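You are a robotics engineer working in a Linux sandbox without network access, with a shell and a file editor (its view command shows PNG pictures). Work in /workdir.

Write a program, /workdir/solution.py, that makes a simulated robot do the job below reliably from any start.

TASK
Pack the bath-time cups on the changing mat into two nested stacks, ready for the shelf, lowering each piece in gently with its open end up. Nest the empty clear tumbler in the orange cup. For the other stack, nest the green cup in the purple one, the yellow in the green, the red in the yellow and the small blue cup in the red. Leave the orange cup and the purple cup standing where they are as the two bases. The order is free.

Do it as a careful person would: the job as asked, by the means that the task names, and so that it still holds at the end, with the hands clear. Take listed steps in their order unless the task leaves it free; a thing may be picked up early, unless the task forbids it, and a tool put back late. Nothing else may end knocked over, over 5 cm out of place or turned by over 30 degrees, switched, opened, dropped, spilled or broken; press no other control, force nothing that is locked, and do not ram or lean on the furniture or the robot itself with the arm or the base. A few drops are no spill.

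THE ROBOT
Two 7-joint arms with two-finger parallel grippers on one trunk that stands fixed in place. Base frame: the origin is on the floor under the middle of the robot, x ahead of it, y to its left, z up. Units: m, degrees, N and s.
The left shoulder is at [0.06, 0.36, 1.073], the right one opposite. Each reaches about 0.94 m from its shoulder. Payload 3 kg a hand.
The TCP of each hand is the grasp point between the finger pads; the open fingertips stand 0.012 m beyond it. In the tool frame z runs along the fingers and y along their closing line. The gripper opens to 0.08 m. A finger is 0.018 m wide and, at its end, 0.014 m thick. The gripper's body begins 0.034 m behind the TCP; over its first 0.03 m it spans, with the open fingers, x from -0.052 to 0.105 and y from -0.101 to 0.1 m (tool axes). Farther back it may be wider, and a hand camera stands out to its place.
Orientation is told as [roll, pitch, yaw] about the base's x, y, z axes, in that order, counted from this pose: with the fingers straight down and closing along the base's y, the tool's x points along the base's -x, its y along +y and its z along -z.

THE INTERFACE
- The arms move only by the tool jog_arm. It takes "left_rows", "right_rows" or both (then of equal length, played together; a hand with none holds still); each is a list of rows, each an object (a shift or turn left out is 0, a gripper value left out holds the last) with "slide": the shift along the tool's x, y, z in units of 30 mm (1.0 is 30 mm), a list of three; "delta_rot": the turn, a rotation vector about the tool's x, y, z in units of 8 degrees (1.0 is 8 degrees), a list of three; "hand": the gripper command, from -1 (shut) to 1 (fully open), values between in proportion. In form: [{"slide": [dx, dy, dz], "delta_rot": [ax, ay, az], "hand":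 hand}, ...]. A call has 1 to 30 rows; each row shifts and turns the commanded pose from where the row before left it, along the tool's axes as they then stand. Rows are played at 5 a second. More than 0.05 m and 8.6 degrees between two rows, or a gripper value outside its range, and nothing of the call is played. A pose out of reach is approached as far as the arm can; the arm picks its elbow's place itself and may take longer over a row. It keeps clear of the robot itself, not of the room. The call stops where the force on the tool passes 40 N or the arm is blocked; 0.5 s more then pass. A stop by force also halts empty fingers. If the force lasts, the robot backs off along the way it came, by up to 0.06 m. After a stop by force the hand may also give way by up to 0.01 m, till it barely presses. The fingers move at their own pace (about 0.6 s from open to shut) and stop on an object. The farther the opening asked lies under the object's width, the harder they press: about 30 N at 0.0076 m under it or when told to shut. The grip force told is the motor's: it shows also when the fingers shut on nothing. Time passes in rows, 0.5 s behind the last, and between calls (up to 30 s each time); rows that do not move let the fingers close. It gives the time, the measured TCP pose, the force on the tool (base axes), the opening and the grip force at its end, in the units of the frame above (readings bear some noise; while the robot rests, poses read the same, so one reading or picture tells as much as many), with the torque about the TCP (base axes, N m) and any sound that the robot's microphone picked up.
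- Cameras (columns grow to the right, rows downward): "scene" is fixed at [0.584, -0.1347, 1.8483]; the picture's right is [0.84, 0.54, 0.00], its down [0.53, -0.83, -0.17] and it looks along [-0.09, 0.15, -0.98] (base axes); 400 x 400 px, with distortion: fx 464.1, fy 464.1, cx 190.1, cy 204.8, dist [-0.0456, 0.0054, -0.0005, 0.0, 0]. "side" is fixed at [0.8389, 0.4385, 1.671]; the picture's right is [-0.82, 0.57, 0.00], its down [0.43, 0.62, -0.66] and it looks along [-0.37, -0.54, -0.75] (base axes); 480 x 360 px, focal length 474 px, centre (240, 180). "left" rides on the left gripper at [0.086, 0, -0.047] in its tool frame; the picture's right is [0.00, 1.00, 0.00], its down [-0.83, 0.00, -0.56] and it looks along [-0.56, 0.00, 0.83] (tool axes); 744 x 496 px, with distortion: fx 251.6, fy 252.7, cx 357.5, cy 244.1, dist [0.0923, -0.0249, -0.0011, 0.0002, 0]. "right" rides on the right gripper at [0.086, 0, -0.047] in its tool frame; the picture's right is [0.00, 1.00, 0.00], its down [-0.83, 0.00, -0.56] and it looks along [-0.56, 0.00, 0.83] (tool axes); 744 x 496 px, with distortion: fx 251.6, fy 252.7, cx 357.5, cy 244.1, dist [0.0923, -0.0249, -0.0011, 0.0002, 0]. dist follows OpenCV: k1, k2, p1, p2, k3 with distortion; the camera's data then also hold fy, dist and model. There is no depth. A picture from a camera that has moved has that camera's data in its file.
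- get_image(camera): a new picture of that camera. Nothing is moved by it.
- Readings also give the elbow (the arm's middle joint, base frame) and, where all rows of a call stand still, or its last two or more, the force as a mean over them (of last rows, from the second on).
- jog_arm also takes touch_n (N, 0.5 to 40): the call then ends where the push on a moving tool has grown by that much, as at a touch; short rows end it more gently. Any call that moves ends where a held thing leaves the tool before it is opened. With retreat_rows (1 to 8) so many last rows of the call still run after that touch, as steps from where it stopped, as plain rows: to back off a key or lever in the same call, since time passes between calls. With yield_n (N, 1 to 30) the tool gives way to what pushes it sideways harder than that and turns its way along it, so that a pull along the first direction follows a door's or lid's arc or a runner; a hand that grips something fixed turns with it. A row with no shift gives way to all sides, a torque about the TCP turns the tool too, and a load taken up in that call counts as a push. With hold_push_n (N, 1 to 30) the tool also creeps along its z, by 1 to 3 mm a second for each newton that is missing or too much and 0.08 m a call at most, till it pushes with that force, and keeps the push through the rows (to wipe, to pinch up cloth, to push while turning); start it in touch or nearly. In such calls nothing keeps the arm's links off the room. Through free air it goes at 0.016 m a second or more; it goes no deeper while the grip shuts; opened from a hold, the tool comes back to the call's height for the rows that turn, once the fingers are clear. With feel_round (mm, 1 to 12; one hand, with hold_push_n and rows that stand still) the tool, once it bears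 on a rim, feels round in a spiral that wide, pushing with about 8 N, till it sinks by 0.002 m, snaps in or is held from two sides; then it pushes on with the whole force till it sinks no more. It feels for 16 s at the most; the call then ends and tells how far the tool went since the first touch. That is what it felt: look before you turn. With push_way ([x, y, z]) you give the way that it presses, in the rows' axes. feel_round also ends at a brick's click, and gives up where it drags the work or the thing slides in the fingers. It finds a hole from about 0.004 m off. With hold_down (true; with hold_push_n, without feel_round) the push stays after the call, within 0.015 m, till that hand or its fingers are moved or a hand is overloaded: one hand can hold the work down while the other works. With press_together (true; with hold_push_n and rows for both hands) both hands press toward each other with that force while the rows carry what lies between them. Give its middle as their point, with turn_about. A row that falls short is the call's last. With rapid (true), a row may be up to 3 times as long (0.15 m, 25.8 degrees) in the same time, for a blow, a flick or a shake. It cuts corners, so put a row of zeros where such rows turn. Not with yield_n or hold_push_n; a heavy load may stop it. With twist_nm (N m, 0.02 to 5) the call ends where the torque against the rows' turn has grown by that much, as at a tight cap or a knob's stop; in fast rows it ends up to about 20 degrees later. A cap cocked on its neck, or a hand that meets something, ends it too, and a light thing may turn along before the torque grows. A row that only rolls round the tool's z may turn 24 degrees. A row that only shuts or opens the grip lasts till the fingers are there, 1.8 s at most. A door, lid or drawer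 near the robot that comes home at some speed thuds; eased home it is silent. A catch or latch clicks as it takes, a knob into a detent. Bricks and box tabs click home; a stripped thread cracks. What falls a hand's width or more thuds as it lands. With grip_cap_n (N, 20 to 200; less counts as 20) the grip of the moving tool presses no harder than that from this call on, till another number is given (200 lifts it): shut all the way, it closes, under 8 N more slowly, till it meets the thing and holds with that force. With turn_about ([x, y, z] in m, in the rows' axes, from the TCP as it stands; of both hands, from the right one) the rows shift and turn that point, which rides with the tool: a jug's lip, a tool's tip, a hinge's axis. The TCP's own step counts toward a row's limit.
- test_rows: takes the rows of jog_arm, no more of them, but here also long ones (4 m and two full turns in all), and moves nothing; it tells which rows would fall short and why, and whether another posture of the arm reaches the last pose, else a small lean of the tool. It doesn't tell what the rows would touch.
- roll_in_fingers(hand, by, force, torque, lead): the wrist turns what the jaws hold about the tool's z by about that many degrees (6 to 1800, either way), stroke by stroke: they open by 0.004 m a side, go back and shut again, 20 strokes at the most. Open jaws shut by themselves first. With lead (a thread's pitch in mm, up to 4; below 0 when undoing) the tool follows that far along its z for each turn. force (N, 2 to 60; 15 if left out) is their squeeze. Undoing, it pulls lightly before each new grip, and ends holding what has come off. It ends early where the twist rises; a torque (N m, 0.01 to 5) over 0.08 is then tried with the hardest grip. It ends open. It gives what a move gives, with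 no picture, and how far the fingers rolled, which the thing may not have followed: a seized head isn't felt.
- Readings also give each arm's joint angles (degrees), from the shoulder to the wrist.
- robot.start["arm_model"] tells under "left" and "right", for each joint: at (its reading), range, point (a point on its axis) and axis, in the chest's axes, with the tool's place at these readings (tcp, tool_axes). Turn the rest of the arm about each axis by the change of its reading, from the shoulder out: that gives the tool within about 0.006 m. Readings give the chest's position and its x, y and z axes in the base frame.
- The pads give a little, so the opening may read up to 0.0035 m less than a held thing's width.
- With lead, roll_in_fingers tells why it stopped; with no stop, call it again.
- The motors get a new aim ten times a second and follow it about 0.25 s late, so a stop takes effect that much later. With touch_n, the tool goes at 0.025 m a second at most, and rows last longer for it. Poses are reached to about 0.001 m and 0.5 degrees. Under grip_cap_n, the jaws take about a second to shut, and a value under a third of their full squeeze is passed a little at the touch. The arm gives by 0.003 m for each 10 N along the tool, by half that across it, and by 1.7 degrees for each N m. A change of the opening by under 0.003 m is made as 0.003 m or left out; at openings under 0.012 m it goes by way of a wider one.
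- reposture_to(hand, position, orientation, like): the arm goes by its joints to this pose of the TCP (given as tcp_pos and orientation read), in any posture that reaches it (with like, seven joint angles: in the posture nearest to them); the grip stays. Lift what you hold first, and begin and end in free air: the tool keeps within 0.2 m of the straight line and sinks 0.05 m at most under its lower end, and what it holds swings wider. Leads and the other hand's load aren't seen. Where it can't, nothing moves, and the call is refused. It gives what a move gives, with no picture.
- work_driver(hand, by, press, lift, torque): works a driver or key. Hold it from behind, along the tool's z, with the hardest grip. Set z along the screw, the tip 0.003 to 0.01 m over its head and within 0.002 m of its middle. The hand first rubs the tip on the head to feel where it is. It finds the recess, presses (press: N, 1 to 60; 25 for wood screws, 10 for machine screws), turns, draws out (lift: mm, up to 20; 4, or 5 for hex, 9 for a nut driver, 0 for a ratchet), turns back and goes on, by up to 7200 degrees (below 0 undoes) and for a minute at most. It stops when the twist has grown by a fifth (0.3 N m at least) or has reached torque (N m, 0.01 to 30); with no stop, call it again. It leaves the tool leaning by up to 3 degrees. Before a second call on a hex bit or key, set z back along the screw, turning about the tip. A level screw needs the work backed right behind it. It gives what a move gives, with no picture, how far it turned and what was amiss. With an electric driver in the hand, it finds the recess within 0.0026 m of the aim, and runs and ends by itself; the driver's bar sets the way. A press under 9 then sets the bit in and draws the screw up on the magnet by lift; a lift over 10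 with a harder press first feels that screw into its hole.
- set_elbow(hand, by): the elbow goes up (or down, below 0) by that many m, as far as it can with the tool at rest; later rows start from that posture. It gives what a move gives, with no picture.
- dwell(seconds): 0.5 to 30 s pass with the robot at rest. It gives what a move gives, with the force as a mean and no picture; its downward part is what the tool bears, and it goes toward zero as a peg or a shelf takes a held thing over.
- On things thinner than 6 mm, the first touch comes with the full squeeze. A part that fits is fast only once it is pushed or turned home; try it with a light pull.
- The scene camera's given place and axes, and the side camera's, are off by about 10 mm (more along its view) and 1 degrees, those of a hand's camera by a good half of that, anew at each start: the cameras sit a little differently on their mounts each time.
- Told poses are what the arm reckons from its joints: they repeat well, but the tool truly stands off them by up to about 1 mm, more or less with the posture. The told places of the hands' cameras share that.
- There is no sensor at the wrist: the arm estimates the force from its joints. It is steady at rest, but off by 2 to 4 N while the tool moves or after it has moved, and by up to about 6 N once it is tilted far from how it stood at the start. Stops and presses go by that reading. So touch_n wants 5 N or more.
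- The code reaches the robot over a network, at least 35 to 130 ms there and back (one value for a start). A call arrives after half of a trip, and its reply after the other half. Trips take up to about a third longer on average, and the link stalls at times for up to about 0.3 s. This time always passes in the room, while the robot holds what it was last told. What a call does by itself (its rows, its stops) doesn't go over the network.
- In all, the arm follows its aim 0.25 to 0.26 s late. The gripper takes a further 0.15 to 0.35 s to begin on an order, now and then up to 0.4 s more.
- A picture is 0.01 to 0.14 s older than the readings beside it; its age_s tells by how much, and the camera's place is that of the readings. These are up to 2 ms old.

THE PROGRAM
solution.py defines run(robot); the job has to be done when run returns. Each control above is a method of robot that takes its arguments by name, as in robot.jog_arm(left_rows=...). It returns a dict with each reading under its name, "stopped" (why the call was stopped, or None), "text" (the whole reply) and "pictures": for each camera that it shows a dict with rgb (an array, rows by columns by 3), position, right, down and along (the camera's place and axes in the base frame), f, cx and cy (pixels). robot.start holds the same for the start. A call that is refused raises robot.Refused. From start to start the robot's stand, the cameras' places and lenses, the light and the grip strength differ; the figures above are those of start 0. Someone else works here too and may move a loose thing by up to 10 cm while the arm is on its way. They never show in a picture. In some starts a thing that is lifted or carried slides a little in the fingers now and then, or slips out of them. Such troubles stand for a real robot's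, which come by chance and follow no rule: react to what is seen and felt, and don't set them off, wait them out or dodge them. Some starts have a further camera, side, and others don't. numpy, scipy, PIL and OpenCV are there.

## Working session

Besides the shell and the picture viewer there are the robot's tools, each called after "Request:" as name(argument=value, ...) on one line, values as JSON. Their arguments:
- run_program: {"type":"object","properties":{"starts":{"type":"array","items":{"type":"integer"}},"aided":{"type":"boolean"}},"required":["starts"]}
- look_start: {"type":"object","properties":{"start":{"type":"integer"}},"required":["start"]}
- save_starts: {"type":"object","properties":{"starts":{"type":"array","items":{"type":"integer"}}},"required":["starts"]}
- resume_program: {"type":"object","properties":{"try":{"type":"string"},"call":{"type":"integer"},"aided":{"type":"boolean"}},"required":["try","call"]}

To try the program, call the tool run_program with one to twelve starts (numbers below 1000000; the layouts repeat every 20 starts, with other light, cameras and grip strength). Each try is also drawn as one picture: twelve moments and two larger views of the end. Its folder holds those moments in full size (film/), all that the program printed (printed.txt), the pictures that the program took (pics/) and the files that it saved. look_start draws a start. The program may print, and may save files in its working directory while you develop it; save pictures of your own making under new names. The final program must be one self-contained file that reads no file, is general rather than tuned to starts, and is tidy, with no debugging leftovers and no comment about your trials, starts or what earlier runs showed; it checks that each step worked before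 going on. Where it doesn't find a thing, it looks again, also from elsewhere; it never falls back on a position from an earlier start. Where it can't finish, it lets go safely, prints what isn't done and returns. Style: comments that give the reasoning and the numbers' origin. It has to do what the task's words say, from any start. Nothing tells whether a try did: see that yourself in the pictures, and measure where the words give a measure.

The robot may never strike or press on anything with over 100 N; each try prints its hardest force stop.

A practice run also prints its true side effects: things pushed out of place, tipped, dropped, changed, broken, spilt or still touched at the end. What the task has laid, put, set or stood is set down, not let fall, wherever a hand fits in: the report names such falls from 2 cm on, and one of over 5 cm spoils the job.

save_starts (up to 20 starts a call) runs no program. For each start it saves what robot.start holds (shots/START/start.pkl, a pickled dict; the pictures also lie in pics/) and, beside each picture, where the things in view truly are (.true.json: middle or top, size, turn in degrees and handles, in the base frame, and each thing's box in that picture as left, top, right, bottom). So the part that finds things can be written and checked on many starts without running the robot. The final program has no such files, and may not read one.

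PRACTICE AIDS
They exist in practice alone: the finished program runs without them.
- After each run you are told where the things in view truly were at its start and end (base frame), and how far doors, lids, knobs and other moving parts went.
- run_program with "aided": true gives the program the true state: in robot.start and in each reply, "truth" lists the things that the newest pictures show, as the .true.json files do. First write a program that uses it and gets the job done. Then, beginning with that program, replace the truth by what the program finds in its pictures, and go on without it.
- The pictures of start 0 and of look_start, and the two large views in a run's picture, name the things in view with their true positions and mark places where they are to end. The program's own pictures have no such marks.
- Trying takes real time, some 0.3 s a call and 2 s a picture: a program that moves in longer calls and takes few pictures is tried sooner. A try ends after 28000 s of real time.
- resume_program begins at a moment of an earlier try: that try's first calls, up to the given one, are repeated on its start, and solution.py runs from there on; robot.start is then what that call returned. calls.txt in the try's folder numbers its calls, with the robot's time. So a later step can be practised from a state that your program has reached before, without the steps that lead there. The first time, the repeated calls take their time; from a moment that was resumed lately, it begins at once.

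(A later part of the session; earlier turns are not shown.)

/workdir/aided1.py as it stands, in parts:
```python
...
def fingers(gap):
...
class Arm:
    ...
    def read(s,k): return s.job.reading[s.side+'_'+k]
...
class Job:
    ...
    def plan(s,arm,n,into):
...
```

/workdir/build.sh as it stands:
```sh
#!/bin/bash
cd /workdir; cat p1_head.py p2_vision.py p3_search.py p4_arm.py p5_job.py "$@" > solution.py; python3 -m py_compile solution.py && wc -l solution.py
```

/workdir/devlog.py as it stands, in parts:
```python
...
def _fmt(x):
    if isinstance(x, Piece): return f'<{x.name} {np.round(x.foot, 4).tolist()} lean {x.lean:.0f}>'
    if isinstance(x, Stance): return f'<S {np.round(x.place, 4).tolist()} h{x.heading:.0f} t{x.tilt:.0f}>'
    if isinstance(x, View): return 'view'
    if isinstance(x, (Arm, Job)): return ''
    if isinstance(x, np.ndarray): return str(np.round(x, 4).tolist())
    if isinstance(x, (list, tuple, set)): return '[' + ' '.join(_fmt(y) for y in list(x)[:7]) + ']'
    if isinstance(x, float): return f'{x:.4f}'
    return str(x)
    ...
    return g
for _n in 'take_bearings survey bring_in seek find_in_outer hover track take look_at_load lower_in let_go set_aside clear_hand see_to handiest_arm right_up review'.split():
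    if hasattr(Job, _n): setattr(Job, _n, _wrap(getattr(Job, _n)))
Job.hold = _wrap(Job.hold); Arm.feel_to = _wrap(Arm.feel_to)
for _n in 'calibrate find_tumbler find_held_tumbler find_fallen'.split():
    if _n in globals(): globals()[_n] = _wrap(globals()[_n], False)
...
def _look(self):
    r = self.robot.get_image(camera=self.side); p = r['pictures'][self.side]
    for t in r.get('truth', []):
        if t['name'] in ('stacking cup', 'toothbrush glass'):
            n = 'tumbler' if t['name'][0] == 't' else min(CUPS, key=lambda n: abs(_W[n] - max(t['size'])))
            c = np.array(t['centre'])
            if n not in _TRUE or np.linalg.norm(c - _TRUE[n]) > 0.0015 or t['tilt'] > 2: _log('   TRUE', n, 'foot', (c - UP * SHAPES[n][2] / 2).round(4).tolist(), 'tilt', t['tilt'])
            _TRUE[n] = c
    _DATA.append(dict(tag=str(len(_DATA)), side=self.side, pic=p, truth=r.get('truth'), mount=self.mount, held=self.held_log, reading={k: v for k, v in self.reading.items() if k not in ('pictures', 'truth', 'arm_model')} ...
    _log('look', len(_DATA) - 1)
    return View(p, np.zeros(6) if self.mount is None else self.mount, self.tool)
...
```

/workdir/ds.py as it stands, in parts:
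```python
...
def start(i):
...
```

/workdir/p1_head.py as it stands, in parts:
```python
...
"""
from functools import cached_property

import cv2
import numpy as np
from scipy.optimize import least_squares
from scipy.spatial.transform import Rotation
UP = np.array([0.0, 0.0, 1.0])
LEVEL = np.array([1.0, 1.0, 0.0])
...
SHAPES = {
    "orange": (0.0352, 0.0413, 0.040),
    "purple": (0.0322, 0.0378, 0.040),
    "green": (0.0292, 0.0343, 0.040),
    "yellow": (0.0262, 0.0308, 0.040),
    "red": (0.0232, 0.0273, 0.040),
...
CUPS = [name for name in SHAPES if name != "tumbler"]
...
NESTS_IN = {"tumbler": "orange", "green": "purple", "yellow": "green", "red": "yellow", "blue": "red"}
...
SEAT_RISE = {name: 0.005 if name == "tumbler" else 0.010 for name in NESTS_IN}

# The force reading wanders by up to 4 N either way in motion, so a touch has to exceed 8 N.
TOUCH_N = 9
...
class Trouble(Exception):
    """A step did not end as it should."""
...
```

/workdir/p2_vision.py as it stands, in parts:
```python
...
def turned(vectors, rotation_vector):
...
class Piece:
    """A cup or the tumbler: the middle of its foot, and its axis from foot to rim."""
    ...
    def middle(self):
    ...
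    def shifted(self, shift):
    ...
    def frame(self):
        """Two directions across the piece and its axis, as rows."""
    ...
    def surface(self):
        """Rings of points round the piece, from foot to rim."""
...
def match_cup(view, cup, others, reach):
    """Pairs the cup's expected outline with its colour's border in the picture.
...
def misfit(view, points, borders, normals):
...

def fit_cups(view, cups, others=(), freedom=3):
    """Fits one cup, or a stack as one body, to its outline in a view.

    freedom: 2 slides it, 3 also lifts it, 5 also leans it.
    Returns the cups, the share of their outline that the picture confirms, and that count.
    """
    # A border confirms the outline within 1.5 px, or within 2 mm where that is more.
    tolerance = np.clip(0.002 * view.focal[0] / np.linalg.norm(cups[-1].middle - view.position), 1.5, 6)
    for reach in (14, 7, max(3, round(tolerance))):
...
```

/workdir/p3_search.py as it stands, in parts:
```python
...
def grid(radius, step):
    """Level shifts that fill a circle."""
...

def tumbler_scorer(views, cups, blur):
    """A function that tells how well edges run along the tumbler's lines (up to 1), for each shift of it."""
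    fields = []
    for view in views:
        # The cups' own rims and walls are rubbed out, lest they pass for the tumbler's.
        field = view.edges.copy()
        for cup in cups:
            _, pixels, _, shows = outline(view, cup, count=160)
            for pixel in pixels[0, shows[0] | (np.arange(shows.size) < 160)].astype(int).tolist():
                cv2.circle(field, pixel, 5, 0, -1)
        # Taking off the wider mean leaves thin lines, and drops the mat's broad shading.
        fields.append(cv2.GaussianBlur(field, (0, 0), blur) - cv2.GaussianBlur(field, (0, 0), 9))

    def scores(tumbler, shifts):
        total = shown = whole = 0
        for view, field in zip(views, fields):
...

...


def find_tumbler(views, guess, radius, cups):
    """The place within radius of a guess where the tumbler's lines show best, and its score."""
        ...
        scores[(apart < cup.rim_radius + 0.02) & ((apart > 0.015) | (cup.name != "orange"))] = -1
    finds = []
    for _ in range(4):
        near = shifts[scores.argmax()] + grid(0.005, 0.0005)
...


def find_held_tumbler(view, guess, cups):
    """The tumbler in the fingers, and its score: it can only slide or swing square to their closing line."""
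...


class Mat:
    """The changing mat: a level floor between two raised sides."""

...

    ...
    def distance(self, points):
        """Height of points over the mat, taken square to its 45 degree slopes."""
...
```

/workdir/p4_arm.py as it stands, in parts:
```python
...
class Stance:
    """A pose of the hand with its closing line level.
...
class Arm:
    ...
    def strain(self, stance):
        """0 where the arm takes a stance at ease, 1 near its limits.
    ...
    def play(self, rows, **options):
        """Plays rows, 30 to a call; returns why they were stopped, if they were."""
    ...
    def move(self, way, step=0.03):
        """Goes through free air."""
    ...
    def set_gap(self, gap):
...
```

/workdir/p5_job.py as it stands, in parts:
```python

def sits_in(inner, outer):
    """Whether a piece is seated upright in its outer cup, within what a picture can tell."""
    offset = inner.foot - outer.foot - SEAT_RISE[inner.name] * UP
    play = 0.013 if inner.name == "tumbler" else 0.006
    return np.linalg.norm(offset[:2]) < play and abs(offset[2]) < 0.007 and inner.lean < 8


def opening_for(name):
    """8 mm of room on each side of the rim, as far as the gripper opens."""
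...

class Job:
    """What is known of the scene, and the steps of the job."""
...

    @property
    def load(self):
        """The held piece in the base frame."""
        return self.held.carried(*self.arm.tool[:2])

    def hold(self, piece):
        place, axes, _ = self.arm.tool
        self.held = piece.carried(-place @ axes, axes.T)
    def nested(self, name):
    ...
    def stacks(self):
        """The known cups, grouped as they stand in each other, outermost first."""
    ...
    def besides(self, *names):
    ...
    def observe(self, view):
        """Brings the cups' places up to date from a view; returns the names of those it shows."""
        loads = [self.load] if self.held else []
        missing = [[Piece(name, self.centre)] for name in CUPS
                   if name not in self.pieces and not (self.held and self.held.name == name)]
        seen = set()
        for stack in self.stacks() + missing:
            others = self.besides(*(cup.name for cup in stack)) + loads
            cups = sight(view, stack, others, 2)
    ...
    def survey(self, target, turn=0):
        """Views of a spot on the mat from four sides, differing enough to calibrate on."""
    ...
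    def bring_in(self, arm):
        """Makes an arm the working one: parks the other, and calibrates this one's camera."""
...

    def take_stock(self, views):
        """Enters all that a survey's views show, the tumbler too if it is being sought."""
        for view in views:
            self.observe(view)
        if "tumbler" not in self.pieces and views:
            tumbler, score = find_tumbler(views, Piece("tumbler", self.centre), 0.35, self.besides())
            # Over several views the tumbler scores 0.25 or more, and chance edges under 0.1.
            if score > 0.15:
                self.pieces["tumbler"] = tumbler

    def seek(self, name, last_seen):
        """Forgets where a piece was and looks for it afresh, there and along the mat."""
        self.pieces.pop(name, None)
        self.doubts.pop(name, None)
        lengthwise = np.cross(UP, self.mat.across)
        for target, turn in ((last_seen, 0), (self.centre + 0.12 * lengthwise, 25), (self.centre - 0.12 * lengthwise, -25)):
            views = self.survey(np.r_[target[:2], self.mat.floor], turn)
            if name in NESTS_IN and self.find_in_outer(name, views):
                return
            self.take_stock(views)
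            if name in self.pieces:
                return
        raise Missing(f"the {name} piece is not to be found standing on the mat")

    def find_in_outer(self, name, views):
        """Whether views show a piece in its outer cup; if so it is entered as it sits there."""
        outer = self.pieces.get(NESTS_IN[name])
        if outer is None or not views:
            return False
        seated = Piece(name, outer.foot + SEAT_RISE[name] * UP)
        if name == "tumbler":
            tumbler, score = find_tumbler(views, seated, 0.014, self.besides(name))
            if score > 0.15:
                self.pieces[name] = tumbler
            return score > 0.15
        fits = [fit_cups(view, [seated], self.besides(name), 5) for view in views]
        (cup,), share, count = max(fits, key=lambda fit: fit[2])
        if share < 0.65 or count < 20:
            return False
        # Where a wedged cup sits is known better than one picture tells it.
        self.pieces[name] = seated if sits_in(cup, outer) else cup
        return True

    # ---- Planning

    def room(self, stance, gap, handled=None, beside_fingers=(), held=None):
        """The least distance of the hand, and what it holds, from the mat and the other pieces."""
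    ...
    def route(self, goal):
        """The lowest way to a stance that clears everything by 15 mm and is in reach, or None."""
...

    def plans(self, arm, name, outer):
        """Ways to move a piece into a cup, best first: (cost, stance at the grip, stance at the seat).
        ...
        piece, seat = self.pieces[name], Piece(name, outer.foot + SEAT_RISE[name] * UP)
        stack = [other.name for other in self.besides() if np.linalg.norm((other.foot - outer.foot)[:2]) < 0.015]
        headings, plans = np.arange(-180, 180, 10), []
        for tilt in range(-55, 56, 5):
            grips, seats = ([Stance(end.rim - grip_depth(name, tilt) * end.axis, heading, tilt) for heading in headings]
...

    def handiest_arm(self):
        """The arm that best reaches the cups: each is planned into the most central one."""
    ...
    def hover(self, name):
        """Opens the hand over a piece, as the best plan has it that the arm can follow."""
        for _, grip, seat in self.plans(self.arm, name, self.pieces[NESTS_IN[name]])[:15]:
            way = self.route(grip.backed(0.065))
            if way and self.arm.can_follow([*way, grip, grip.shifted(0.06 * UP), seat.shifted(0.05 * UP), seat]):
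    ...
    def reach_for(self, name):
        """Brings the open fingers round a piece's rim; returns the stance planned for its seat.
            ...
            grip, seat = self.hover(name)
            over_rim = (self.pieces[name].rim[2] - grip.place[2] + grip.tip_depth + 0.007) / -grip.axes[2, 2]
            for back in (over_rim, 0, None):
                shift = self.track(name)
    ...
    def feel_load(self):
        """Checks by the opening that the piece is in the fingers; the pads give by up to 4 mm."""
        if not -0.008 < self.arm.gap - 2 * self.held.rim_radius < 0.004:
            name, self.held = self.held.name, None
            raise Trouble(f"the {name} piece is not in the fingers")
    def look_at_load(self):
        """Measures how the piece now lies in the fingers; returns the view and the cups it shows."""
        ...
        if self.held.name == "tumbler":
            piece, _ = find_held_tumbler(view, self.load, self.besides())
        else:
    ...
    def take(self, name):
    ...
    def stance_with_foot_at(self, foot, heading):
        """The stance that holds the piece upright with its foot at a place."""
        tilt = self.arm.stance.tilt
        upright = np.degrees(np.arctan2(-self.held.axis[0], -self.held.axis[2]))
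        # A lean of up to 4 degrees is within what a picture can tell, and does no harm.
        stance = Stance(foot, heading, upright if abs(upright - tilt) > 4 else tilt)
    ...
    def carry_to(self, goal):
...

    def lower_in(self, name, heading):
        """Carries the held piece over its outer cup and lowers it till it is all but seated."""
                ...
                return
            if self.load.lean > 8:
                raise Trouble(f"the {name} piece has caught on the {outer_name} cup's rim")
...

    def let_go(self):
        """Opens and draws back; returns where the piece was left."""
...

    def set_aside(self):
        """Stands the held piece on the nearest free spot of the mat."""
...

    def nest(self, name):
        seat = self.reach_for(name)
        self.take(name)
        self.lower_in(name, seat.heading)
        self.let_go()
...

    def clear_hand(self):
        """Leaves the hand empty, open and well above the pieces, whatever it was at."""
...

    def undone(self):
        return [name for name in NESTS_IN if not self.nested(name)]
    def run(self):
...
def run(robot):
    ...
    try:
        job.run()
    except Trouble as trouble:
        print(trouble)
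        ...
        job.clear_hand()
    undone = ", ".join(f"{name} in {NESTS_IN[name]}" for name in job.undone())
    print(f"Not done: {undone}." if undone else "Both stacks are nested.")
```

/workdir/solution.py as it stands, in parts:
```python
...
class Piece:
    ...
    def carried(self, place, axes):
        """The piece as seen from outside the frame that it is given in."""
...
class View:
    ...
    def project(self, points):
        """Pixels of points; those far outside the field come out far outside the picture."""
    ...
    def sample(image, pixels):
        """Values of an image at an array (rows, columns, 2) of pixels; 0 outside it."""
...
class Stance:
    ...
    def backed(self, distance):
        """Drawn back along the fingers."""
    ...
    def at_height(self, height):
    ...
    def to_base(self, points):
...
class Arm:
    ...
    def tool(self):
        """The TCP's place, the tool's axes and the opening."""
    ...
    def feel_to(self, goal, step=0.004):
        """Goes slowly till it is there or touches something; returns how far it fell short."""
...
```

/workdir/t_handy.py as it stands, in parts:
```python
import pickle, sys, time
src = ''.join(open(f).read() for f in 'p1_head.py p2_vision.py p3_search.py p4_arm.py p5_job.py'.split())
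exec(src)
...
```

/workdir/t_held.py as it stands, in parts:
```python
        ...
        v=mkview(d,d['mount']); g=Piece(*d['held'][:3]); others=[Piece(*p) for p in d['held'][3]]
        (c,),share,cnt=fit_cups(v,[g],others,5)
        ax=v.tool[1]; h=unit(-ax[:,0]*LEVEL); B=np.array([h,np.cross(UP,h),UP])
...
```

```bash
cd /workdir && mkdir -p bak && cp p?_*.py bak/ && python3 - <<'EOF'
import re
# ---------------- vision
s=open('p2_vision.py').read()
old=s[s.index('def fit_cups('):]
new='''def fit_cups(views, cups, others=(), freedom=3):
    """Fits one cup, or a stack as one body, to its outlines in some views.

    freedom: 2 slides it, 3 also lifts it, 5 also leans it.
    Returns the cups, the share of their outlines that the pictures confirm, and that count.
    """
    # A border confirms the outline within 1.5 px, or within 2 mm where that is more.
    tolerance = np.clip(min(0.002 * view.focal[0] / np.linalg.norm(cups[-1].middle - view.position)
                            for view in views), 1.5, 6)
    for reach in (14, 7, max(3, round(tolerance))):
        matches = [(view, *match_cup(view, cup, [*others, *(c for c in cups if c is not cup)], reach))
                   for view in views for cup in cups]
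        pairs = [match[:4] for match in matches if len(match[1])]
        if sum(len(pair[1]) for pair in pairs) < 8:
            return cups, 0.0, 0
        pivot, across = cups[-1].middle, cups[-1].frame[:2]

        def moved(change, points):
            change = np.r_[change, np.zeros(5 - freedom)]
            return turned(points - pivot, change[3:] @ across) + pivot + change[:3]

        def residuals(change):
            # The weak pull to the last pose (1 px for 10 mm or 10 degrees) steadies short arcs.
            return np.concatenate([misfit(view, moved(change, points), *border) for view, points, *border in pairs]
                                  + [change / [0.01, 0.01, 0.01, 0.17, 0.17][:freedom]])

        result = least_squares(residuals, np.zeros(freedom), loss="cauchy", f_scale=reach / 4,
                               x_scale=[0.001, 0.001, 0.001, 0.03, 0.03][:freedom], max_nfev=12)
        ends = [moved(result.x, np.array([cup.foot, cup.rim])) for cup in cups]
        cups = [Piece(cup.name, foot, rim - foot) for cup, (foot, rim) in zip(cups, ends)]
    confirmed = int((np.abs(result.fun[:-freedom]) < tolerance).sum())
    return cups, confirmed / sum(match[4] for match in matches), confirmed
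'''
s=s.replace(old,new)
s=s.replace('''    @property
    def rim(self):''','''    @classmethod
    def resting(cls, name, spot, lean, azimuth):
        """The piece leaning toward an azimuth, its middle over a spot and its lowest point level with it."""
        axis = Rotation.from_euler("yz", [lean, azimuth], degrees=True).apply(UP)
        piece = cls(name, np.zeros(3), axis)
        return piece.shifted(spot - piece.underside)

    @property
    def rim(self):''')
s=s.replace('''    @property
    def lean(self):''','''    @property
    def underside(self):
        """The point under its middle that is level with its lowest one."""
        return np.r_[self.middle[:2], self.surface()[:, 2].min()]

    @property
    def lean(self):''')
open('p2_vision.py','w').write(s)
s=open('p3_search.py').read()
s=s.replace('fit_cups(view,','fit_cups([view],')
open('p3_search.py','w').write(s)
s=open('p5_job.py').read()
s=s.replace('fit_cups(view,','fit_cups([view],')
open('p5_job.py','w').write(s)
EOF
sed -i 's/fit_cups(v,/fit_cups([v],/' t_held.py; python3 t_held.py | tail -12
cat > devdrop.py <<'EOF'

# ---- DEV ONLY: let a piece fall on purpose
_DROP = {}
_carry = Job.carry_to
def _carry_drop(self, goal):
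    rng = _DROP.setdefault('rng', np.random.default_rng(int(self.robot.start['pictures']['left']['f'] * 1000)))
    which = _DROP.setdefault('which', str(rng.choice(DROP_NAMES)))
    if self.held.name != which or _DROP.get('done'):
        return _carry(self, goal)
    _DROP['done'] = True
    way = self.route(goal)
    here = self.arm.stance
    share = rng.uniform(0.1, 0.7)
    if DROP_TILT:
        for _ in range(50):
            there = Stance(way[0].place + share * (way[1].place - way[0].place) + 0.01 * UP, here.heading + rng.uniform(-100, 100), here.tilt + rng.choice([-1, 1]) * rng.uniform(*DROP_TILT))
            if abs(there.tilt) < 75 and self.arm.strain(there) < 0.8 and self.route(there): break
        self.arm.move(self.route(there))
        self.arm.set_gap(0.08)
    else:
        rows = self.arm.rows(way[:2], 0.02, 7)
        k = max(1, int(share * len(rows)) - 1)
        rows = rows[:k + 4]
        rows[k]['hand'] = 1.0
        self.arm.play(rows)
    print('DROPPED', which)
    self.arm.set_gap(0)
    if DROP_END: raise SystemExit
    self.feel_load()
Job.carry_to = _carry_drop
EOF
```

```text
('blue', 1) [-0.2  0.1 -0.3 -1.2  0.1  0.2  1. ] [0.8 0.4 0.5 1.3 0.8 0.4 0. ]
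('blue', 2) [-0.6  0.1  0.1 -0.1 -0.4  0.2  1. ] [0.8 0.4 0.7 2.  0.8 0.4 0. ]
('blue', 3) [-0.3 -0.   0.1 -1.3  0.1  0.1  1. ] [1.2 0.4 0.6 0.4 0.6 0.3 0. ]
('green', 1) [-0.1  0.3 -0.5 -1.1 -0.1  0.1  1. ] [0.7 0.5 0.5 0.3 0.4 0.3 0. ]
('green', 2) [-0.6 -0.  -0.4 -1.2 -0.   0.2  1. ] [0.5 0.6 0.6 0.7 0.4 0.8 0. ]
('green', 3) [-0.3  0.  -0.4 -1.5 -0.2  0.6  1. ] [1.1 0.5 0.5 1.  0.6 1.  0. ]
('red', 1) [ 0.3  0.1 -1.  -2.2 -0.3  0.2  1. ] [1.6 0.6 1.5 2.  0.9 0.4 0.1]
('red', 2) [-0.6  0.1 -0.3 -0.1  0.1  1.2  1. ] [0.5 0.4 0.4 2.8 0.6 2.4 0. ]
('red', 3) [-0.2  0.1 -0.3 -1.  -0.4  0.3  1. ] [0.9 0.4 0.5 1.  0.4 0.5 0. ]
('yellow', 1) [-0.7  0.1 -0.4 -1.2 -0.1  0.3  1. ] [0.7 0.4 0.4 0.4 0.4 0.5 0. ]
('yellow', 2) [-0.7  0.1  0.  -1.1  0.1  0.3  1. ] [0.6 0.5 0.6 0.4 0.4 0.5 0. ]
('yellow', 3) [-1.5  0.4  0.1 -1.1  0.4  0.1  1. ] [3.6 1.  1.2 1.2 0.7 0.3 0. ]
```

```bash
cd /workdir && python3 - <<'EOF'
s=open('p3_search.py').read()
old='''def tumbler_scorer('''
new='''def find_cup(views, name, centre, others):
    """A cup in any pose over the mat, from the views of a survey; None if they don't show it."""
    spots = centre + grid(0.35, 0.008) + np.arange(0.02, 0.11, 0.01)[:, None, None] * UP
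    votes = 0
    for view in views:
        # Taking off the wider mean favours patches of a cup's size over the wood around the mat.
        region = (view.labels == CUPS.index(name)).astype(np.float32)
        blobs = cv2.GaussianBlur(region, (0, 0), 12) - cv2.GaussianBlur(region, (0, 0), 30)
        votes = votes + view.sample(blobs, view.project(spots))
    for _ in range(3):
        spot = spots.reshape(-1, 3)[votes.argmax()]
        votes[np.linalg.norm((spots - spot) * LEVEL, axis=2) < 0.06] = -1
        poses = [(0, 0), (180, 0)] + [(lean, azimuth) for lean in (45, 85) for azimuth in range(0, 360, 45)]
        guesses = [Piece.resting(name, spot, *pose) for pose in poses]
        fits = [fit_cups(views, [guess.shifted(spot - guess.middle)], others, 5) for guess in guesses]
        (cup,), share, count = max(fits, key=lambda fit: fit[1] * fit[2])
        if share > 0.65 and count >= 50:
            return cup
    return None


def tumbler_scorer('''
s=s.replace(old,new,1)
old=s[s.index("    for cup in cups:\n        # It stands in the orange"):s.index("    finds = []\n    for _ in range(4):")]
new='''    for cup in cups if guess.lean < FALLEN else []:
        # It stands in a cup that is wide enough, or else clear of it.
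        apart = np.linalg.norm((guess.foot + shifts - cup.foot)[:, :2], axis=1)
        scores[(apart < cup.rim_radius + 0.02) & (apart > 2 * (cup.foot_radius - guess.foot_radius))] = -1
'''
s=s.replace(old,new)
old=s[s.index("def find_held_tumbler("):s.index("class Mat:")]
new='''def find_fallen_tumbler(views, centre, cups):
    """The tumbler lying on the mat, propped on a cup or upside down, and its score."""
    coarse, fine = tumbler_scorer(views, cups, 3.5), tumbler_scorer(views, cups, 1.5)
    shifts, starts = grid(0.3, 0.008), []
    for lean, azimuth in [(180, 0)] + [(lean, azimuth) for lean in (60, 87, 110) for azimuth in range(0, 360, 15)]:
        scores = coarse(Piece.resting("tumbler", centre, lean, azimuth), shifts)
        starts.append((scores.max(), [*shifts[scores.argmax(), :2], lean, azimuth]))

    def posed(state):
        return Piece.resting("tumbler", centre + np.r_[state[:2], 0], *state[2:])

    finds = []
    for _, state in sorted(starts)[-8:]:
        for scorer, size in ((coarse, 2), (fine, 1)):
            simplex = state + size * np.vstack([np.zeros(4), np.diag([0.002, 0.002, 5, 4])])
            result = minimize(lambda state: -scorer(posed(state), np.zeros((1, 3)))[0], state, method="Nelder-Mead",
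                              options={"initial_simplex": simplex, "maxfev": 100})
            state = result.x
        finds.append((posed(state), -result.fun))
    return max(finds, key=lambda find: find[1])


def find_held_tumbler(view, guess, cups):
    """The tumbler in the fingers: it can only slide or swing square to their closing line."""
    place, axes, _ = view.tool
    scorer = tumbler_scorer([view], cups, 2)
    shifts = grid(0.015, 0.001) @ axes.T[[0, 2, 1]]
    # Its weight may swing it as far as plumb.
    widest, finds = 14 + guess.lean, []
    for swing in np.linspace(-widest, widest, 2 * int(widest / 2) + 1):
        turn = np.radians(swing) * axes[:, 1]
        swung = Piece(guess.name, place + turned(guess.foot - place, turn), turned(guess.axis, turn))
        # Its faint lines leave some doubt, so a slide has to show: 10 mm cost 0.03, the widest swing 0.07.
        scores = scorer(swung, shifts) - 3 * np.linalg.norm(shifts, axis=1) - 0.07 * abs(swing) / widest
        finds.append((swung.shifted(shifts[scores.argmax()]), scores.max()))
    return max(finds, key=lambda find: find[1])[0]


'''
s=s.replace(old,new)
open('p3_search.py','w').write(s)

s=open('p1_head.py').read()
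s=s.replace("import least_squares","import least_squares, minimize")
s=s.replace('''# The force reading''','''# A piece that leans by more than this has fallen over or sits askew; pictures tell a lean to about 3 degrees.
FALLEN = 8

# The force reading''')
open('p1_head.py','w').write(s)

s=open('p5_job.py').read()
s=s.replace("inner.lean < 8","inner.lean < FALLEN").replace("self.load.lean > 8","self.load.lean > FALLEN")
s=s.replace('''class Job:''','''def upright_tilt(axis):
    """The hand's tilt at which a held piece stands upright, from its axis in tool axes."""
    return np.degrees(np.arctan2(-axis[0], -axis[2]))


class Job:''')
old=s[s.index("        missing = [[Piece(name, self.centre)]"):s.index("            others = self.besides(*(cup.name for cup in stack))")]
s=s.replace(old,'''        seen = set()
        for stack in self.stacks():
''')
old=s[s.index("    def take_stock("):s.index("    def find_in_outer(")]
new='''    def take_stock(self, views):
        """Enters all that a survey's views show; returns the names of those pieces."""
        seen = set().union(*(self.observe(view) for view in views))
        for name in SHAPES if views else []:
            if name in seen or self.find_in_outer(name, views) or self.find_anywhere(name, views):
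                seen.add(name)
        return seen

    def seek(self, name, last_seen):
        """Forgets where a piece was and looks for it afresh, there and along the mat."""
        self.pieces.pop(name, None)
        lengthwise = np.cross(UP, self.mat.across)
        for target, turn in ((last_seen, 0), (self.centre + 0.12 * lengthwise, 25), (self.centre - 0.12 * lengthwise, -25)):
            if name in self.take_stock(self.survey(np.r_[target[:2], self.mat.floor], turn)):
                return
        raise Missing(f"the {name} piece is not to be found on the mat")

    def find_anywhere(self, name, views):
        """Whether a survey's views show a piece, standing or fallen; if so it is entered."""
        others = self.besides(name)
        if name == "tumbler":
            # Over several views the tumbler scores 0.25 or more, and chance edges under 0.1.
            piece, score = find_tumbler(views, Piece(name, self.centre), 0.35, others)
            if score < 0.22:
                piece, score = max((piece, score), find_fallen_tumbler(views, self.centre, others), key=lambda find: find[1])
            piece = piece if score > 0.15 else None
        else:
            piece = find_cup(views, name, self.centre, others)
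        if piece:
            stands = piece.lean < FALLEN and abs(piece.foot[2] - self.mat.floor) < 0.006
            self.pieces[name] = Piece(name, [*piece.middle[:2], self.mat.floor]) if stands else piece
            self.doubts.pop(name, None)
        return piece is not None

'''
s=s.replace(old,new)
s=s.replace('''        outer = self.pieces.get(NESTS_IN[name])
        if outer is None or not views:
''','''        outer = self.pieces.get(NESTS_IN.get(name))
        if outer is None:
''')
old=s[s.index("        (cup,), share, count = max(fits, key=lambda fit: fit[2])"):s.index("    # ---- Planning")]
new='''        (cup,), share, count = max(fits, key=lambda fit: fit[2])
        found = share > 0.65 and count >= 20 and sits_in(cup, outer)
        if found:
            # Where a wedged cup sits is known better than one picture tells it.
            self.pieces[name] = seated
        return found

'''
s=s.replace(old,new)
s=s.replace('''    def plans(self, arm, name, outer):''','''    def stacked_with(self, cup):
        return [piece.name for piece in self.besides() if np.linalg.norm((piece.foot - cup.foot)[:2]) < 0.015]

    def plans(self, arm, name, outer):''')
s=s.replace('''        stack = [other.name for other in self.besides() if np.linalg.norm((other.foot - outer.foot)[:2]) < 0.015]
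        headings, plans = np.arange(-180, 180, 10), []
        for tilt in range(-55, 56, 5):''','''        stack, headings, plans = self.stacked_with(outer), np.arange(-180, 180, 10), []
        for tilt in TILTS:''')
s=s.replace('''    def handiest_arm(self):''','''    def righting_plans(self, name):
        """Ways to grip a fallen piece, square to its axis, so that tilting the hand raises it; as plans."""
        piece, plans = self.pieces[name], []
        end = piece.foot + 0.005 * piece.axis if piece.lean > 135 else piece.rim - 0.005 * piece.axis
        azimuth = np.degrees(np.arctan2(piece.axis[1], piece.axis[0]))
        for heading in azimuth + np.arange(0, 360, 15 if piece.lean > 180 - FALLEN else 180):
            for tilt in TILTS:
                grip = Stance(end, heading, tilt).backed(0.003)
                upright = upright_tilt(piece.axis @ grip.axes)
                cost = self.cost(self.arm, grip, None, self.stacked_with(piece)) + (upright / 25) ** 2
                # The tilt has to take it past its tipping point: to its foot, or from its rim to its side.
                if np.isfinite(cost) and abs(upright) < (160 if piece.lean > 135 else 75):
                    plans.append((cost, grip, grip))
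        return sorted(plans, key=lambda plan: plan[0])

    def handiest_arm(self):''')
s=s.replace('''        for _, grip, seat in self.plans(self.arm, name, self.pieces[NESTS_IN[name]])[:15]:
''','''        fallen = self.pieces[name].lean > FALLEN
        plans = self.righting_plans(name) if fallen else self.plans(self.arm, name, self.pieces[NESTS_IN[name]])
        for _, grip, seat in plans[:15]:
''')
s=s.replace('''            over_rim = (self.pieces[name].rim[2] - grip.place[2] + grip.tip_depth + 0.007) / -grip.axes[2, 2]
            for back in (over_rim, 0, None):''','''            top = self.pieces[name].surface()[:, 2].max()
            for back in (min((top + 0.007 + grip.tip_depth - grip.place[2]) / -grip.axes[2, 2], 0.05), 0, None):''')
s=s.replace('''        if not -0.008 < self.arm.gap - 2 * self.held.rim_radius < 0.004:
''','''        if not 2 * self.held.foot_radius - 0.005 < self.arm.gap < 2 * self.held.rim_radius + 0.004:
''')
s=s.replace('''            piece, _ = find_held_tumbler(''','''            piece = find_held_tumbler(''')
s=s.replace('''        tilt = self.arm.stance.tilt
        upright = np.degrees(np.arctan2(-self.held.axis[0], -self.held.axis[2]))
''','''        tilt, upright = self.arm.stance.tilt, upright_tilt(self.held.axis)
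''')
old=s[s.index("    def lower_in("):s.index("    def let_go(")]
new='''    def seat_stance(self, outer, planned):
        """The stance that seats the held piece, as it now lies in the fingers."""
        name = self.held.name
        seat = self.stance_with_foot_at(outer.foot + SEAT_RISE[name] * UP, planned.heading)
        if abs(seat.tilt - planned.tilt) > 12 or self.room(seat, opening_for(name), None, self.stacked_with(outer)) < 0:
            raise Trouble(f"the {name} piece has swung too far in the fingers")
        return seat

    def lower_in(self, name, planned):
        """Carries the held piece over its outer cup and lowers it till it is all but seated."""
        outer = self.pieces[NESTS_IN[name]]
        for _ in range(5):
            over = self.seat_stance(outer, planned).shifted((outer.height - SEAT_RISE[name] + 0.02) * UP)
            self.carry_to(over)
            view, seen = self.look_at_load()
            outer = self.pieces[outer.name]
            if outer.name not in seen and match_cup(view, outer, [*self.besides(outer.name), self.load], 3)[3] > 35:
                raise Trouble(f"the {outer.name} cup is not where it was")
            # The foot has about 4 mm of room in the outer rim; a small error is taken up on the way.
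            seat = self.seat_stance(outer, planned)
            if np.linalg.norm((seat.place - over.place)[:2]) > 0.005 or abs(seat.tilt - over.tilt) > 1:
                continue
            self.arm.move([seat.at_height(over.place[2] - 0.008)], 0.005)
            # The fingertips stop 1.5 mm over the outer rim, so as not to drag it when they open.
            self.arm.feel_to(seat.at_height(max(seat.place[2], outer.rim[2] + seat.tip_depth + 0.0015)), 0.003)
            self.look_at_load()
            if self.load.foot[2] - outer.foot[2] - SEAT_RISE[name] < 0.013:
                return
            if self.load.lean > FALLEN:
                raise Trouble(f"the {name} piece has caught on the {outer.name} cup's rim")
        raise Trouble(f"the {name} piece doesn't go into the {outer.name} cup")

'''
s=s.replace(old,new)
old=s[s.index("    def set_aside("):s.index("    def nest(")]
new='''    def free_stances(self):
        """Stances that hold the piece 20 mm over a free spot among the cups, the most upright and nearest first."""
        here, name, options = self.arm.stance, self.held.name, []
        spots = self.centre + grid(0.15, 0.025) + 0.02 * UP
        for tilt in TILTS:
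            for turn in range(-150, 151, 30):
                stance = Stance(np.zeros(3), here.heading + turn, tilt)
                piece = self.held.carried(stance.place, stance.axes)
                options += [((piece.lean / 5) ** 2 + abs(turn) / 90 + np.linalg.norm(place - here.place) / 0.1, stance, place)
                            for place in spots - piece.underside]
        for _, stance, place in sorted(options, key=lambda option: option[0]):
            stance = stance.shifted(place)
            if (self.cost(self.arm, stance.shifted(-0.02 * UP), None) < 1.5
                    and self.room(stance, opening_for(name), held=self.held) > 0.018
                    and all(piece.distance(stance.to_base(self.held.surface()) - 0.02 * UP).min() > 0.012
                            for piece in self.besides())):
                yield stance

    def put_down(self):
        """Lowers the held piece where it is till it touches, and lets go; returns where it was left."""
        self.arm.feel_to(self.arm.stance.shifted((self.mat.floor - self.load.underside[2]) * UP), 0.003)
        return self.let_go()

    def set_aside(self):
        """Sets the held piece down on a free spot, as nearly upright as the hand can; returns where."""
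        for _ in range(3):
            way = next(filter(None, map(self.route, islice(self.free_stances(), 15))), None)
            if not way:
                raise Trouble(f"there is no room to set the {self.held.name} piece down")
            self.arm.move(way, 0.02)
            expected = self.load
            self.look_at_load()
            if np.linalg.norm(self.load.foot - expected.foot) < 0.008:
                break
        return self.put_down()

'''
s=s.replace(old,new)
s=s.replace("self.lower_in(name, seat.heading)","self.lower_in(name, seat)")
old=s[s.index("    def clear_hand("):s.index("    def undone(")]
new='''    def stand_up(self, name):
        """Stands a fallen piece up, or lays one that is upside down on its side; returns where."""
        self.reach_for(name)
        self.take(name)
        return self.set_aside()

    def clear_hand(self):
        """Leaves the hand empty, open and well above the pieces, whatever it was at."""
        if self.held:
            try:
                self.feel_load()
                self.set_aside()
            except Trouble as trouble:
                print(trouble)
        if self.held:
            self.put_down()
        if self.arm:
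            stance = self.arm.stance
            self.arm.play(self.arm.rows([stance.at_height(max(stance.place[2], self.mat.floor + 0.2))], 0.02, 7))
            self.arm.set_gap(0.08)

    def see_to(self, name):
        """Nests one piece, looking afresh and trying again after any trouble."""
        last_seen, outer, arms_tried = self.centre, NESTS_IN[name], 1
        for attempt in range(7):
            try:
                if attempt or name not in self.pieces:
                    self.seek(name, last_seen)
                if outer not in self.pieces:
                    self.seek(outer, self.centre)
                if self.pieces[name].lean > FALLEN:
                    last_seen = self.stand_up(name).foot
                    continue
                if not self.nested(name):
                    self.nest(name)
                return
            except Trouble as trouble:
                print(trouble)
                last_seen = self.pieces[name].foot if name in self.pieces else self.arm.tool[0]
                self.clear_hand()
                arms_tried += isinstance(trouble, OutOfReach)
                if isinstance(trouble, Missing) or arms_tried > 2:
                    return
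                if isinstance(trouble, OutOfReach):
                    self.bring_in(next(arm for arm in self.arms if arm is not self.arm))

    def review(self):
        """Looks at everything once more, and forgets the pieces that are not seen."""
        seen = self.take_stock(self.survey(self.centre))
        self.pieces = {name: piece for name, piece in self.pieces.items() if name in seen}

'''
s=s.replace(old,new)
old=s[s.index("    try:\n        job.run()"):s.index("    undone = ")]
new='''    for step in (job.run, job.clear_hand):
        try:
            step()
        except Trouble as trouble:
            print(trouble)
'''
s=s.replace(old,new)
s=s.replace('''

def sits_in(''','''

# The hand's tilts that are tried; beyond them its camera or wrist comes down on the mat.
TILTS = range(-55, 56, 5)


def sits_in(''',1)
open('p5_job.py','w').write(s)
s=open('p1_head.py').read()
s=s.replace("from functools import cached_property\n","from functools import cached_property\nfrom itertools import islice\n")
open('p1_head.py','w').write(s)
s=open('devlog.py').read()
s=s.replace("right_up review","stand_up put_down find_anywhere review").replace("find_fallen'","find_fallen_tumbler find_cup'")
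s=s.replace("'foot', (c - UP * SHAPES[n][2] / 2).round(4).tolist(), 'tilt'","'foot' if t['tilt'] < 8 else 'MIDDLE', (c - UP * SHAPES[n][2] / 2 * (t['tilt'] < 8)).round(4).tolist(), 'tilt'")
s=s.replace("> 0.0015 or t['tilt'] > 2:","> 0.0015:")
s=s.replace("""lean {x.lean:.0f}>'""","""lean {x.lean:.0f}' + (f' az {np.degrees(np.arctan2(x.axis[1], x.axis[0])):.0f} mid {np.round(x.middle, 3).tolist()}>' if x.lean > 8 else '>')""")
open('devlog.py','w').write(s)
EOF
echo "DROP_NAMES = ['tumbler']; DROP_TILT = None; DROP_END = False" > devcfg.py
./build.sh devcfg.py devdrop.py devlog.py; python3 -m pyflakes solution.py 2>&1 | head
```

```text
1422 solution.py
python3.13: No module named pyflakes
```

```bash
cd /workdir && cat > devdrop.py <<'EOF'

# ---- DEV ONLY: let pieces fall on purpose
_DROP = {}
_carry = Job.carry_to
def _carry_drop(self, goal):
    rng = _DROP.setdefault('rng', np.random.default_rng(int(self.robot.start['pictures']['left']['f'] * 1000)))
    which = self.held.name
    if which not in DROPS or _DROP.get(which):
        return _carry(self, goal)
    _DROP[which] = True
    way = self.route(goal)
    here = self.arm.stance
    share = rng.uniform(0.1, 0.7)
    if DROPS[which]:
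        for _ in range(200):
            there = Stance(way[0].place + share * (way[1].place - way[0].place) + (0.01 + rng.uniform(0, 0.04)) * UP, here.heading + rng.uniform(-150, 150), here.tilt + rng.choice([-1, 1]) * rng.uniform(*DROPS[which]))
            if abs(there.tilt) < 85 and self.arm.strain(there) < 0.8 and self.room(there, 0.08, held=self.held) > 0.016 and self.route(there): break
        else: return _carry(self, goal)
        self.arm.move(self.route(there))
        self.arm.set_gap(0.08)
    else:
        rows = self.arm.rows(way[:2], 0.02, 7)
        k = max(1, int(share * len(rows)) - 1)
        rows = rows[:k + 4]
        rows[k]['hand'] = 1.0
        self.arm.play(rows)
    print('DROPPED', which)
    self.arm.set_gap(0)
    self.feel_load()
Job.carry_to = _carry_drop
EOF
echo "DROPS = dict(tumbler=(15, 50), green=(55, 80), yellow=(55, 80), red=(55, 80), blue=(55,80))" > devcfg.py
./build.sh devcfg.py devdrop.py devlog.py
cat > brief.sh <<'EOF'
#!/bin/bash
grep -n "" "$1/log.txt" | grep -E "see_to|TRUE|!!|find_cup|find_fallen|find_anywhere|stand_up|put_down|-> \[?<|hold|stopped|cannot" | grep -v "jog.*  $" | sed 's/  */ /g' | cut -c1-${2:-170}
EOF
chmod +x brief.sh
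```

```text
1422 solution.py
```

Request:
run_program(starts=[60,61,71], aided=true)

```text
start 60: the program crashed; ended at 55 s after 36 calls; force stops 0; side effects: tooth glass tipped; picture: runs/014_start60/film.png
truly, at the start (base frame, m): toothbrush glass middle [0.615, -0.148, 0.982], turned -45.0 degrees; stacking cup middle [0.742, 0.092, 0.949], turned -45.0 degrees; stacking cup middle [0.573, 0.064, 0.949], turned -45.0 degrees; stacking cup middle [0.658, 0.007, 0.949], turned -45.0 degrees; stacking cup middle [0.714, -0.078, 0.949], turned -45.0 degrees; stacking cup middle [0.509, -0.028, 0.949], turned -45.0 degrees; stacking cup middle [0.573, -0.078, 0.949], turned -45.0 degrees; changing mat middle [0.746, 0.1, 0.949], turned -42.0 degrees; toothpaste dispenser tongue middle [0.757, 0.576, 1.206], slid to -0.0 (shut 0.0, open 0.016); wash corner light switch middle [0.664, -0.613, 1.12], turned to 7.0 degrees (shut -7.0, open 7.0)
truly, at the end (base frame, m): toothbrush glass middle [0.593, -0.049, 0.958], turned 80.0 degrees; stacking cup middle [0.742, 0.092, 0.949], turned -45.0 degrees; stacking cup middle [0.573, 0.064, 0.949], turned -45.0 degrees; stacking cup middle [0.658, 0.007, 0.949], turned -45.0 degrees; stacking cup middle [0.776, -0.07, 0.949], turned -74.0 degrees; stacking cup middle [0.506, -0.026, 0.949], turned -45.0 degrees; stacking cup middle [0.517, -0.09, 0.949], turned -48.0 degrees; changing mat middle [0.746, 0.1, 0.949], turned -42.0 degrees; lid middle [1.006, -0.171, 0.983], turned -45.0 degrees; baby powder flip cap middle [1.039, -0.022, 1.014], turned to -0.0 degrees (shut 0.0, open 150.0); barrier cream tub middle [1.006, -0.171, 0.94], turned -45.0 degrees; baby powder bottle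 middle [1.039, -0.021, 0.954], turned -45.0 degrees; cold water stop valve handle middle [1.08, -0.089, 1.023], turned to 90.0 degrees (shut 0.0, open 90.0)
truly, parts that move: toothpaste dispenser tongue slides from 0 (shut) to 16 (open) mm: -0 at the start, -0 to -0 on the way, -0 at the end; wash corner light switch turns from -7 (shut) to 7 (open) degrees: 7 at the start, 7 to 7 on the way, 7 at the end; baby powder flip cap turns from 0 (shut) to 150 (open) degrees: -0 at the start, -0 to -0 on the way, -0 at the end; cold water stop valve handle turns from 0 (shut) to 90 (open) degrees: 90 at the start, 90 to 90 on the way, 90 at the end
DROPPED tumbler
the tumbler piece is not in the fingers
Traceback (most recent call last):
  File "solution.py", line 1280, in see_to
    self.nest(name)
    ~~~~~~~~~^^^^^^
  File "solution.py", line 1238, in nest
    self.lower_in(name, seat)
    ~~~~~~~~~~~~~^^^^^^^^^^^^
  File "solution.py", line 1374, in g
    try: r = f(*a, **k)
             ~^^^^^^^^^
  File "solution.py", line 1173, in lower_in
    self.carry_to(over)
    ~~~~~~~~~~~~~^^^^^^
  File "solution.py", line 1353, in _carry_drop
    self.feel_load()
    ~~~~~~~~~~~~~~^^
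  File "solution.py", line 1125, in feel_load
    raise Trouble(f"the {name} piece is not in the fingers")
<run_path>.Trouble: the tumbler piece is not in the fingers

During handling of the above exception, another exception occurred:

Traceback (most recent call last):
  File "solution.py", line 1421, in run
    try: _run(robot)
         ~~~~^^^^^^^
  File "solution.py", line 1319, in run
    step()
    ~~~~^^
  File "solution.py", line 1309, in run
    self.see_to(name)
    ~~~~~~~~~~~^^^^^^
  File "solution.py", line 1374, in g
    try: r = f(*a, **k)
             ~^^^^^^^^^
  File "solution.py", line 1287, in see_to
    if isinstance(trouble, Missing) or arms_tried > 2:
                           ^^^^^^^
NameError: name 'Missing' is not defined

start 61: the program crashed; ended at 57 s after 36 calls; force stops 0; side effects: none; picture: runs/014_start61/film.png
truly, at the start (base frame, m): toothbrush glass middle [0.28, -0.49, 0.982], turned -90.0 degrees; stacking cup middle [0.54, -0.41, 0.949], turned -90.0 degrees; stacking cup middle [0.4, -0.31, 0.949], turned -90.0 degrees; stacking cup middle [0.42, -0.41, 0.949], turned -90.0 degrees; stacking cup middle [0.4, -0.51, 0.949], turned -90.0 degrees; stacking cup middle [0.29, -0.33, 0.949], turned -90.0 degrees; stacking cup middle [0.3, -0.41, 0.949], turned -90.0 degrees; water heater stop valve handle middle [0.603, -0.776, 1.231], turned to 90.0 degrees (shut 0.0, open 90.0); changing mat middle [0.548, -0.407, 0.949], turned -87.0 degrees; lid middle [0.54, -0.782, 0.983], turned -90.0 degrees; baby powder flip cap middle [0.669, -0.7, 1.014], turned to -0.0 degrees (shut 0.0, open 150.0); cold water stop valve handle middle [0.651, -0.776, 1.023], turned to 90.0 degrees (shut 0.0, open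 90.0); barrier cream tub middle [0.54, -0.782, 0.94], turned -90.0 degrees; baby powder bottle middle [0.67, -0.7, 0.954], turned -90.0 degrees; toothpaste dispenser tongue middle [0.892, -0.078, 1.206], slid to -0.0 (shut 0.0, open 0.016); basin tap lever middle [0.754, 0.258, 1.071], turned to -0.0 degrees (shut 0.0, open 22.0)
truly, at the end (base frame, m): toothbrush glass middle [0.355, -0.445, 0.982], turned 6.0 degrees; stacking cup middle [0.54, -0.41, 0.949], turned -90.0 degrees; stacking cup middle [0.4, -0.31, 0.949], turned -90.0 degrees; stacking cup middle [0.42, -0.41, 0.949], turned -90.0 degrees; stacking cup middle [0.4, -0.51, 0.949], turned -90.0 degrees; stacking cup middle [0.29, -0.33, 0.949], turned -90.0 degrees; stacking cup middle [0.3, -0.41, 0.949], turned -90.0 degrees; changing mat middle [0.548, -0.407, 0.949], turned -87.0 degrees; lid middle [0.54, -0.782, 0.983], turned -90.0 degrees; baby powder flip cap middle [0.669, -0.7, 1.014], turned to -0.0 degrees (shut 0.0, open 150.0); barrier cream tub middle [0.54, -0.782, 0.94], turned -90.0 degrees; baby powder bottle middle [0.67, -0.7, 0.954], turned -90.0 degrees; patterned hand towel middle [0.53, 0.649, 1.201], its own corners [[0.404, 0.651, 1.012], [0.661, 0.637, 1.016], [0.656, 0.644, 1.045], [0.405, 0.656, 1.049]], 5% lying open
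truly, parts that move: water heater stop valve handle turns from 0 (shut) to 90 (open) degrees: 90 at the start, 90 to 90 on the way, 90 at the end; baby powder flip cap turns from 0 (shut) to 150 (open) degrees: -0 at the start, -0 to -0 on the way, -0 at the end; cold water stop valve handle turns from 0 (shut) to 90 (open) degrees: 90 at the start, 90 to 90 on the way, 90 at the end; toothpaste dispenser tongue slides from 0 (shut) to 16 (open) mm: -0 at the start, -0 to -0 on the way, -0 at the end; basin tap lever turns from 0 (shut) to 22 (open) degrees: -0 at the start, -0 to -0 on the way, -0 at the end; basin tap heat collar turns from -45 (shut) to 45 (open) degrees: 0 at the start, 0 to 0 on the way, 0 at the end
DROPPED tumbler
the tumbler piece is not in the fingers
Traceback (most recent call last):
  File "solution.py", line 1280, in see_to
    self.nest(name)
    ~~~~~~~~~^^^^^^
  File "solution.py", line 1238, in nest
    self.lower_in(name, seat)
    ~~~~~~~~~~~~~^^^^^^^^^^^^
  File "solution.py", line 1374, in g
    try: r = f(*a, **k)
             ~^^^^^^^^^
  File "solution.py", line 1173, in lower_in
    self.carry_to(over)
    ~~~~~~~~~~~~~^^^^^^
  File "solution.py", line 1353, in _carry_drop
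    self.feel_load()
    ~~~~~~~~~~~~~~^^
  File "solution.py", line 1125, in feel_load
    raise Trouble(f"the {name} piece is not in the fingers")
<run_path>.Trouble: the tumbler piece is not in the fingers

During handling of the above exception, another exception occurred:

Traceback (most recent call last):
  File "solution.py", line 1421, in run
    try: _run(robot)
         ~~~~^^^^^^^
  File "solution.py", line 1319, in run
    step()
    ~~~~^^
  File "solution.py", line 1309, in run
    self.see_to(name)
    ~~~~~~~~~~~^^^^^^
  File "solution.py", line 1374, in g
    try: r = f(*a, **k)
             ~^^^^^^^^^
  File "solution.py", line 1287, in see_to
    if isinstance(trouble, Missing) or arms_tried > 2:
                           ^^^^^^^
NameError: name 'Missing' is not defined

start 71: the program crashed; ended at 50 s after 36 calls; force stops 0; side effects: tooth glass tipped; picture: runs/014_start71/film.png
truly, at the start (base frame, m): toothbrush glass middle [0.63, -0.09, 0.982], turned -90.0 degrees; stacking cup middle [0.89, -0.01, 0.949], turned -90.0 degrees; stacking cup middle [0.75, 0.09, 0.949], turned -90.0 degrees; stacking cup middle [0.77, -0.01, 0.949], turned -90.0 degrees; stacking cup middle [0.75, -0.11, 0.949], turned -90.0 degrees; stacking cup middle [0.64, 0.07, 0.949], turned -90.0 degrees; stacking cup middle [0.65, -0.01, 0.949], turned -90.0 degrees
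truly, at the end (base frame, m): toothbrush glass middle [0.582, -0.139, 0.957], turned -146.0 degrees; stacking cup middle [0.89, -0.01, 0.949], turned -90.0 degrees; stacking cup middle [0.75, 0.09, 0.949], turned -90.0 degrees; stacking cup middle [0.77, -0.01, 0.949], turned -90.0 degrees; stacking cup middle [0.767, -0.114, 0.949], turned -82.0 degrees; stacking cup middle [0.64, 0.07, 0.949], turned -90.0 degrees; stacking cup middle [0.642, 0.008, 0.949], turned -81.0 degrees; wash corner light switch middle [0.336, -0.453, 1.12], turned to 7.0 degrees (shut -7.0, open 7.0); laundry light switch middle [0.336, -0.489, 1.12], turned to 7.0 degrees (shut -7.0, open 7.0); changing mat middle [0.898, -0.007, 0.949], turned -87.0 degrees; lid middle [0.89, -0.382, 0.983], turned -90.0 degrees; water heater stop valve handle middle [0.953, -0.377, 1.231], turned to 90.0 degrees (shut 0.0, open 90.0); baby powder flip cap middle [1.019, -0.3, 1.014], turned to -0.0 degrees (shut 0.0, open 150.0); barrier cream tub middle [0.89, -0.382, 0.94], turned -90.0 degrees; washing machine start button middle [0.658, -0.328, 0.795], slid to -0.0 (shut 0.0, open 0.002); baby powder bottle middle [1.02, -0.3, 0.954], turned -90.0 degrees
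truly, parts that move: detergent drawer slides from 0 (shut) to 230 (open) mm: 0 at the start, 0 to 0 on the way, 0 at the end; washing machine start button slides from 0 (shut) to 2 (open) mm: -0 at the start, -0 to -0 on the way, -0 at the end; baby powder flip cap turns from 0 (shut) to 150 (open) degrees: -0 at the start, -0 to -0 on the way, -0 at the end; water heater stop valve handle turns from 0 (shut) to 90 (open) degrees: 90 at the start, 90 to 90 on the way, 90 at the end; cold water stop valve handle turns from 0 (shut) to 90 (open) degrees: 90 at the start, 90 to 90 on the way, 90 at the end; wash corner light switch turns from -7 (shut) to 7 (open) degrees: 7 at the start, 7 to 7 on the way, 7 at the end; laundry light switch turns from -7 (shut) to 7 (open) degrees: 7 at the start, 7 to 7 on the way, 7 at the end
DROPPED tumbler
the tumbler piece is not in the fingers
Traceback (most recent call last):
  File "solution.py", line 1280, in see_to
    self.nest(name)
    ~~~~~~~~~^^^^^^
  File "solution.py", line 1238, in nest
    self.lower_in(name, seat)
    ~~~~~~~~~~~~~^^^^^^^^^^^^
  File "solution.py", line 1374, in g
    try: r = f(*a, **k)
             ~^^^^^^^^^
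  File "solution.py", line 1173, in lower_in
    self.carry_to(over)
    ~~~~~~~~~~~~~^^^^^^
  File "solution.py", line 1353, in _carry_drop
    self.feel_load()
    ~~~~~~~~~~~~~~^^
  File "solution.py", line 1125, in feel_load
    raise Trouble(f"the {name} piece is not in the fingers")
<run_path>.Trouble: the tumbler piece is not in the fingers

During handling of the above exception, another exception occurred:

Traceback (most recent call last):
  File "solution.py", line 1421, in run
    try: _run(robot)
         ~~~~^^^^^^^
  File "solution.py", line 1319, in run
    step()
    ~~~~^^
  File "solution.py", line 1309, in run
    self.see_to(name)
    ~~~~~~~~~~~^^^^^^
  File "solution.py", line 1374, in g
    try: r = f(*a, **k)
             ~^^^^^^^^^
  File "solution.py", line 1287, in see_to
    if isinstance(trouble, Missing) or arms_tried > 2:
                           ^^^^^^^
NameError: name 'Missing' is not defined
```

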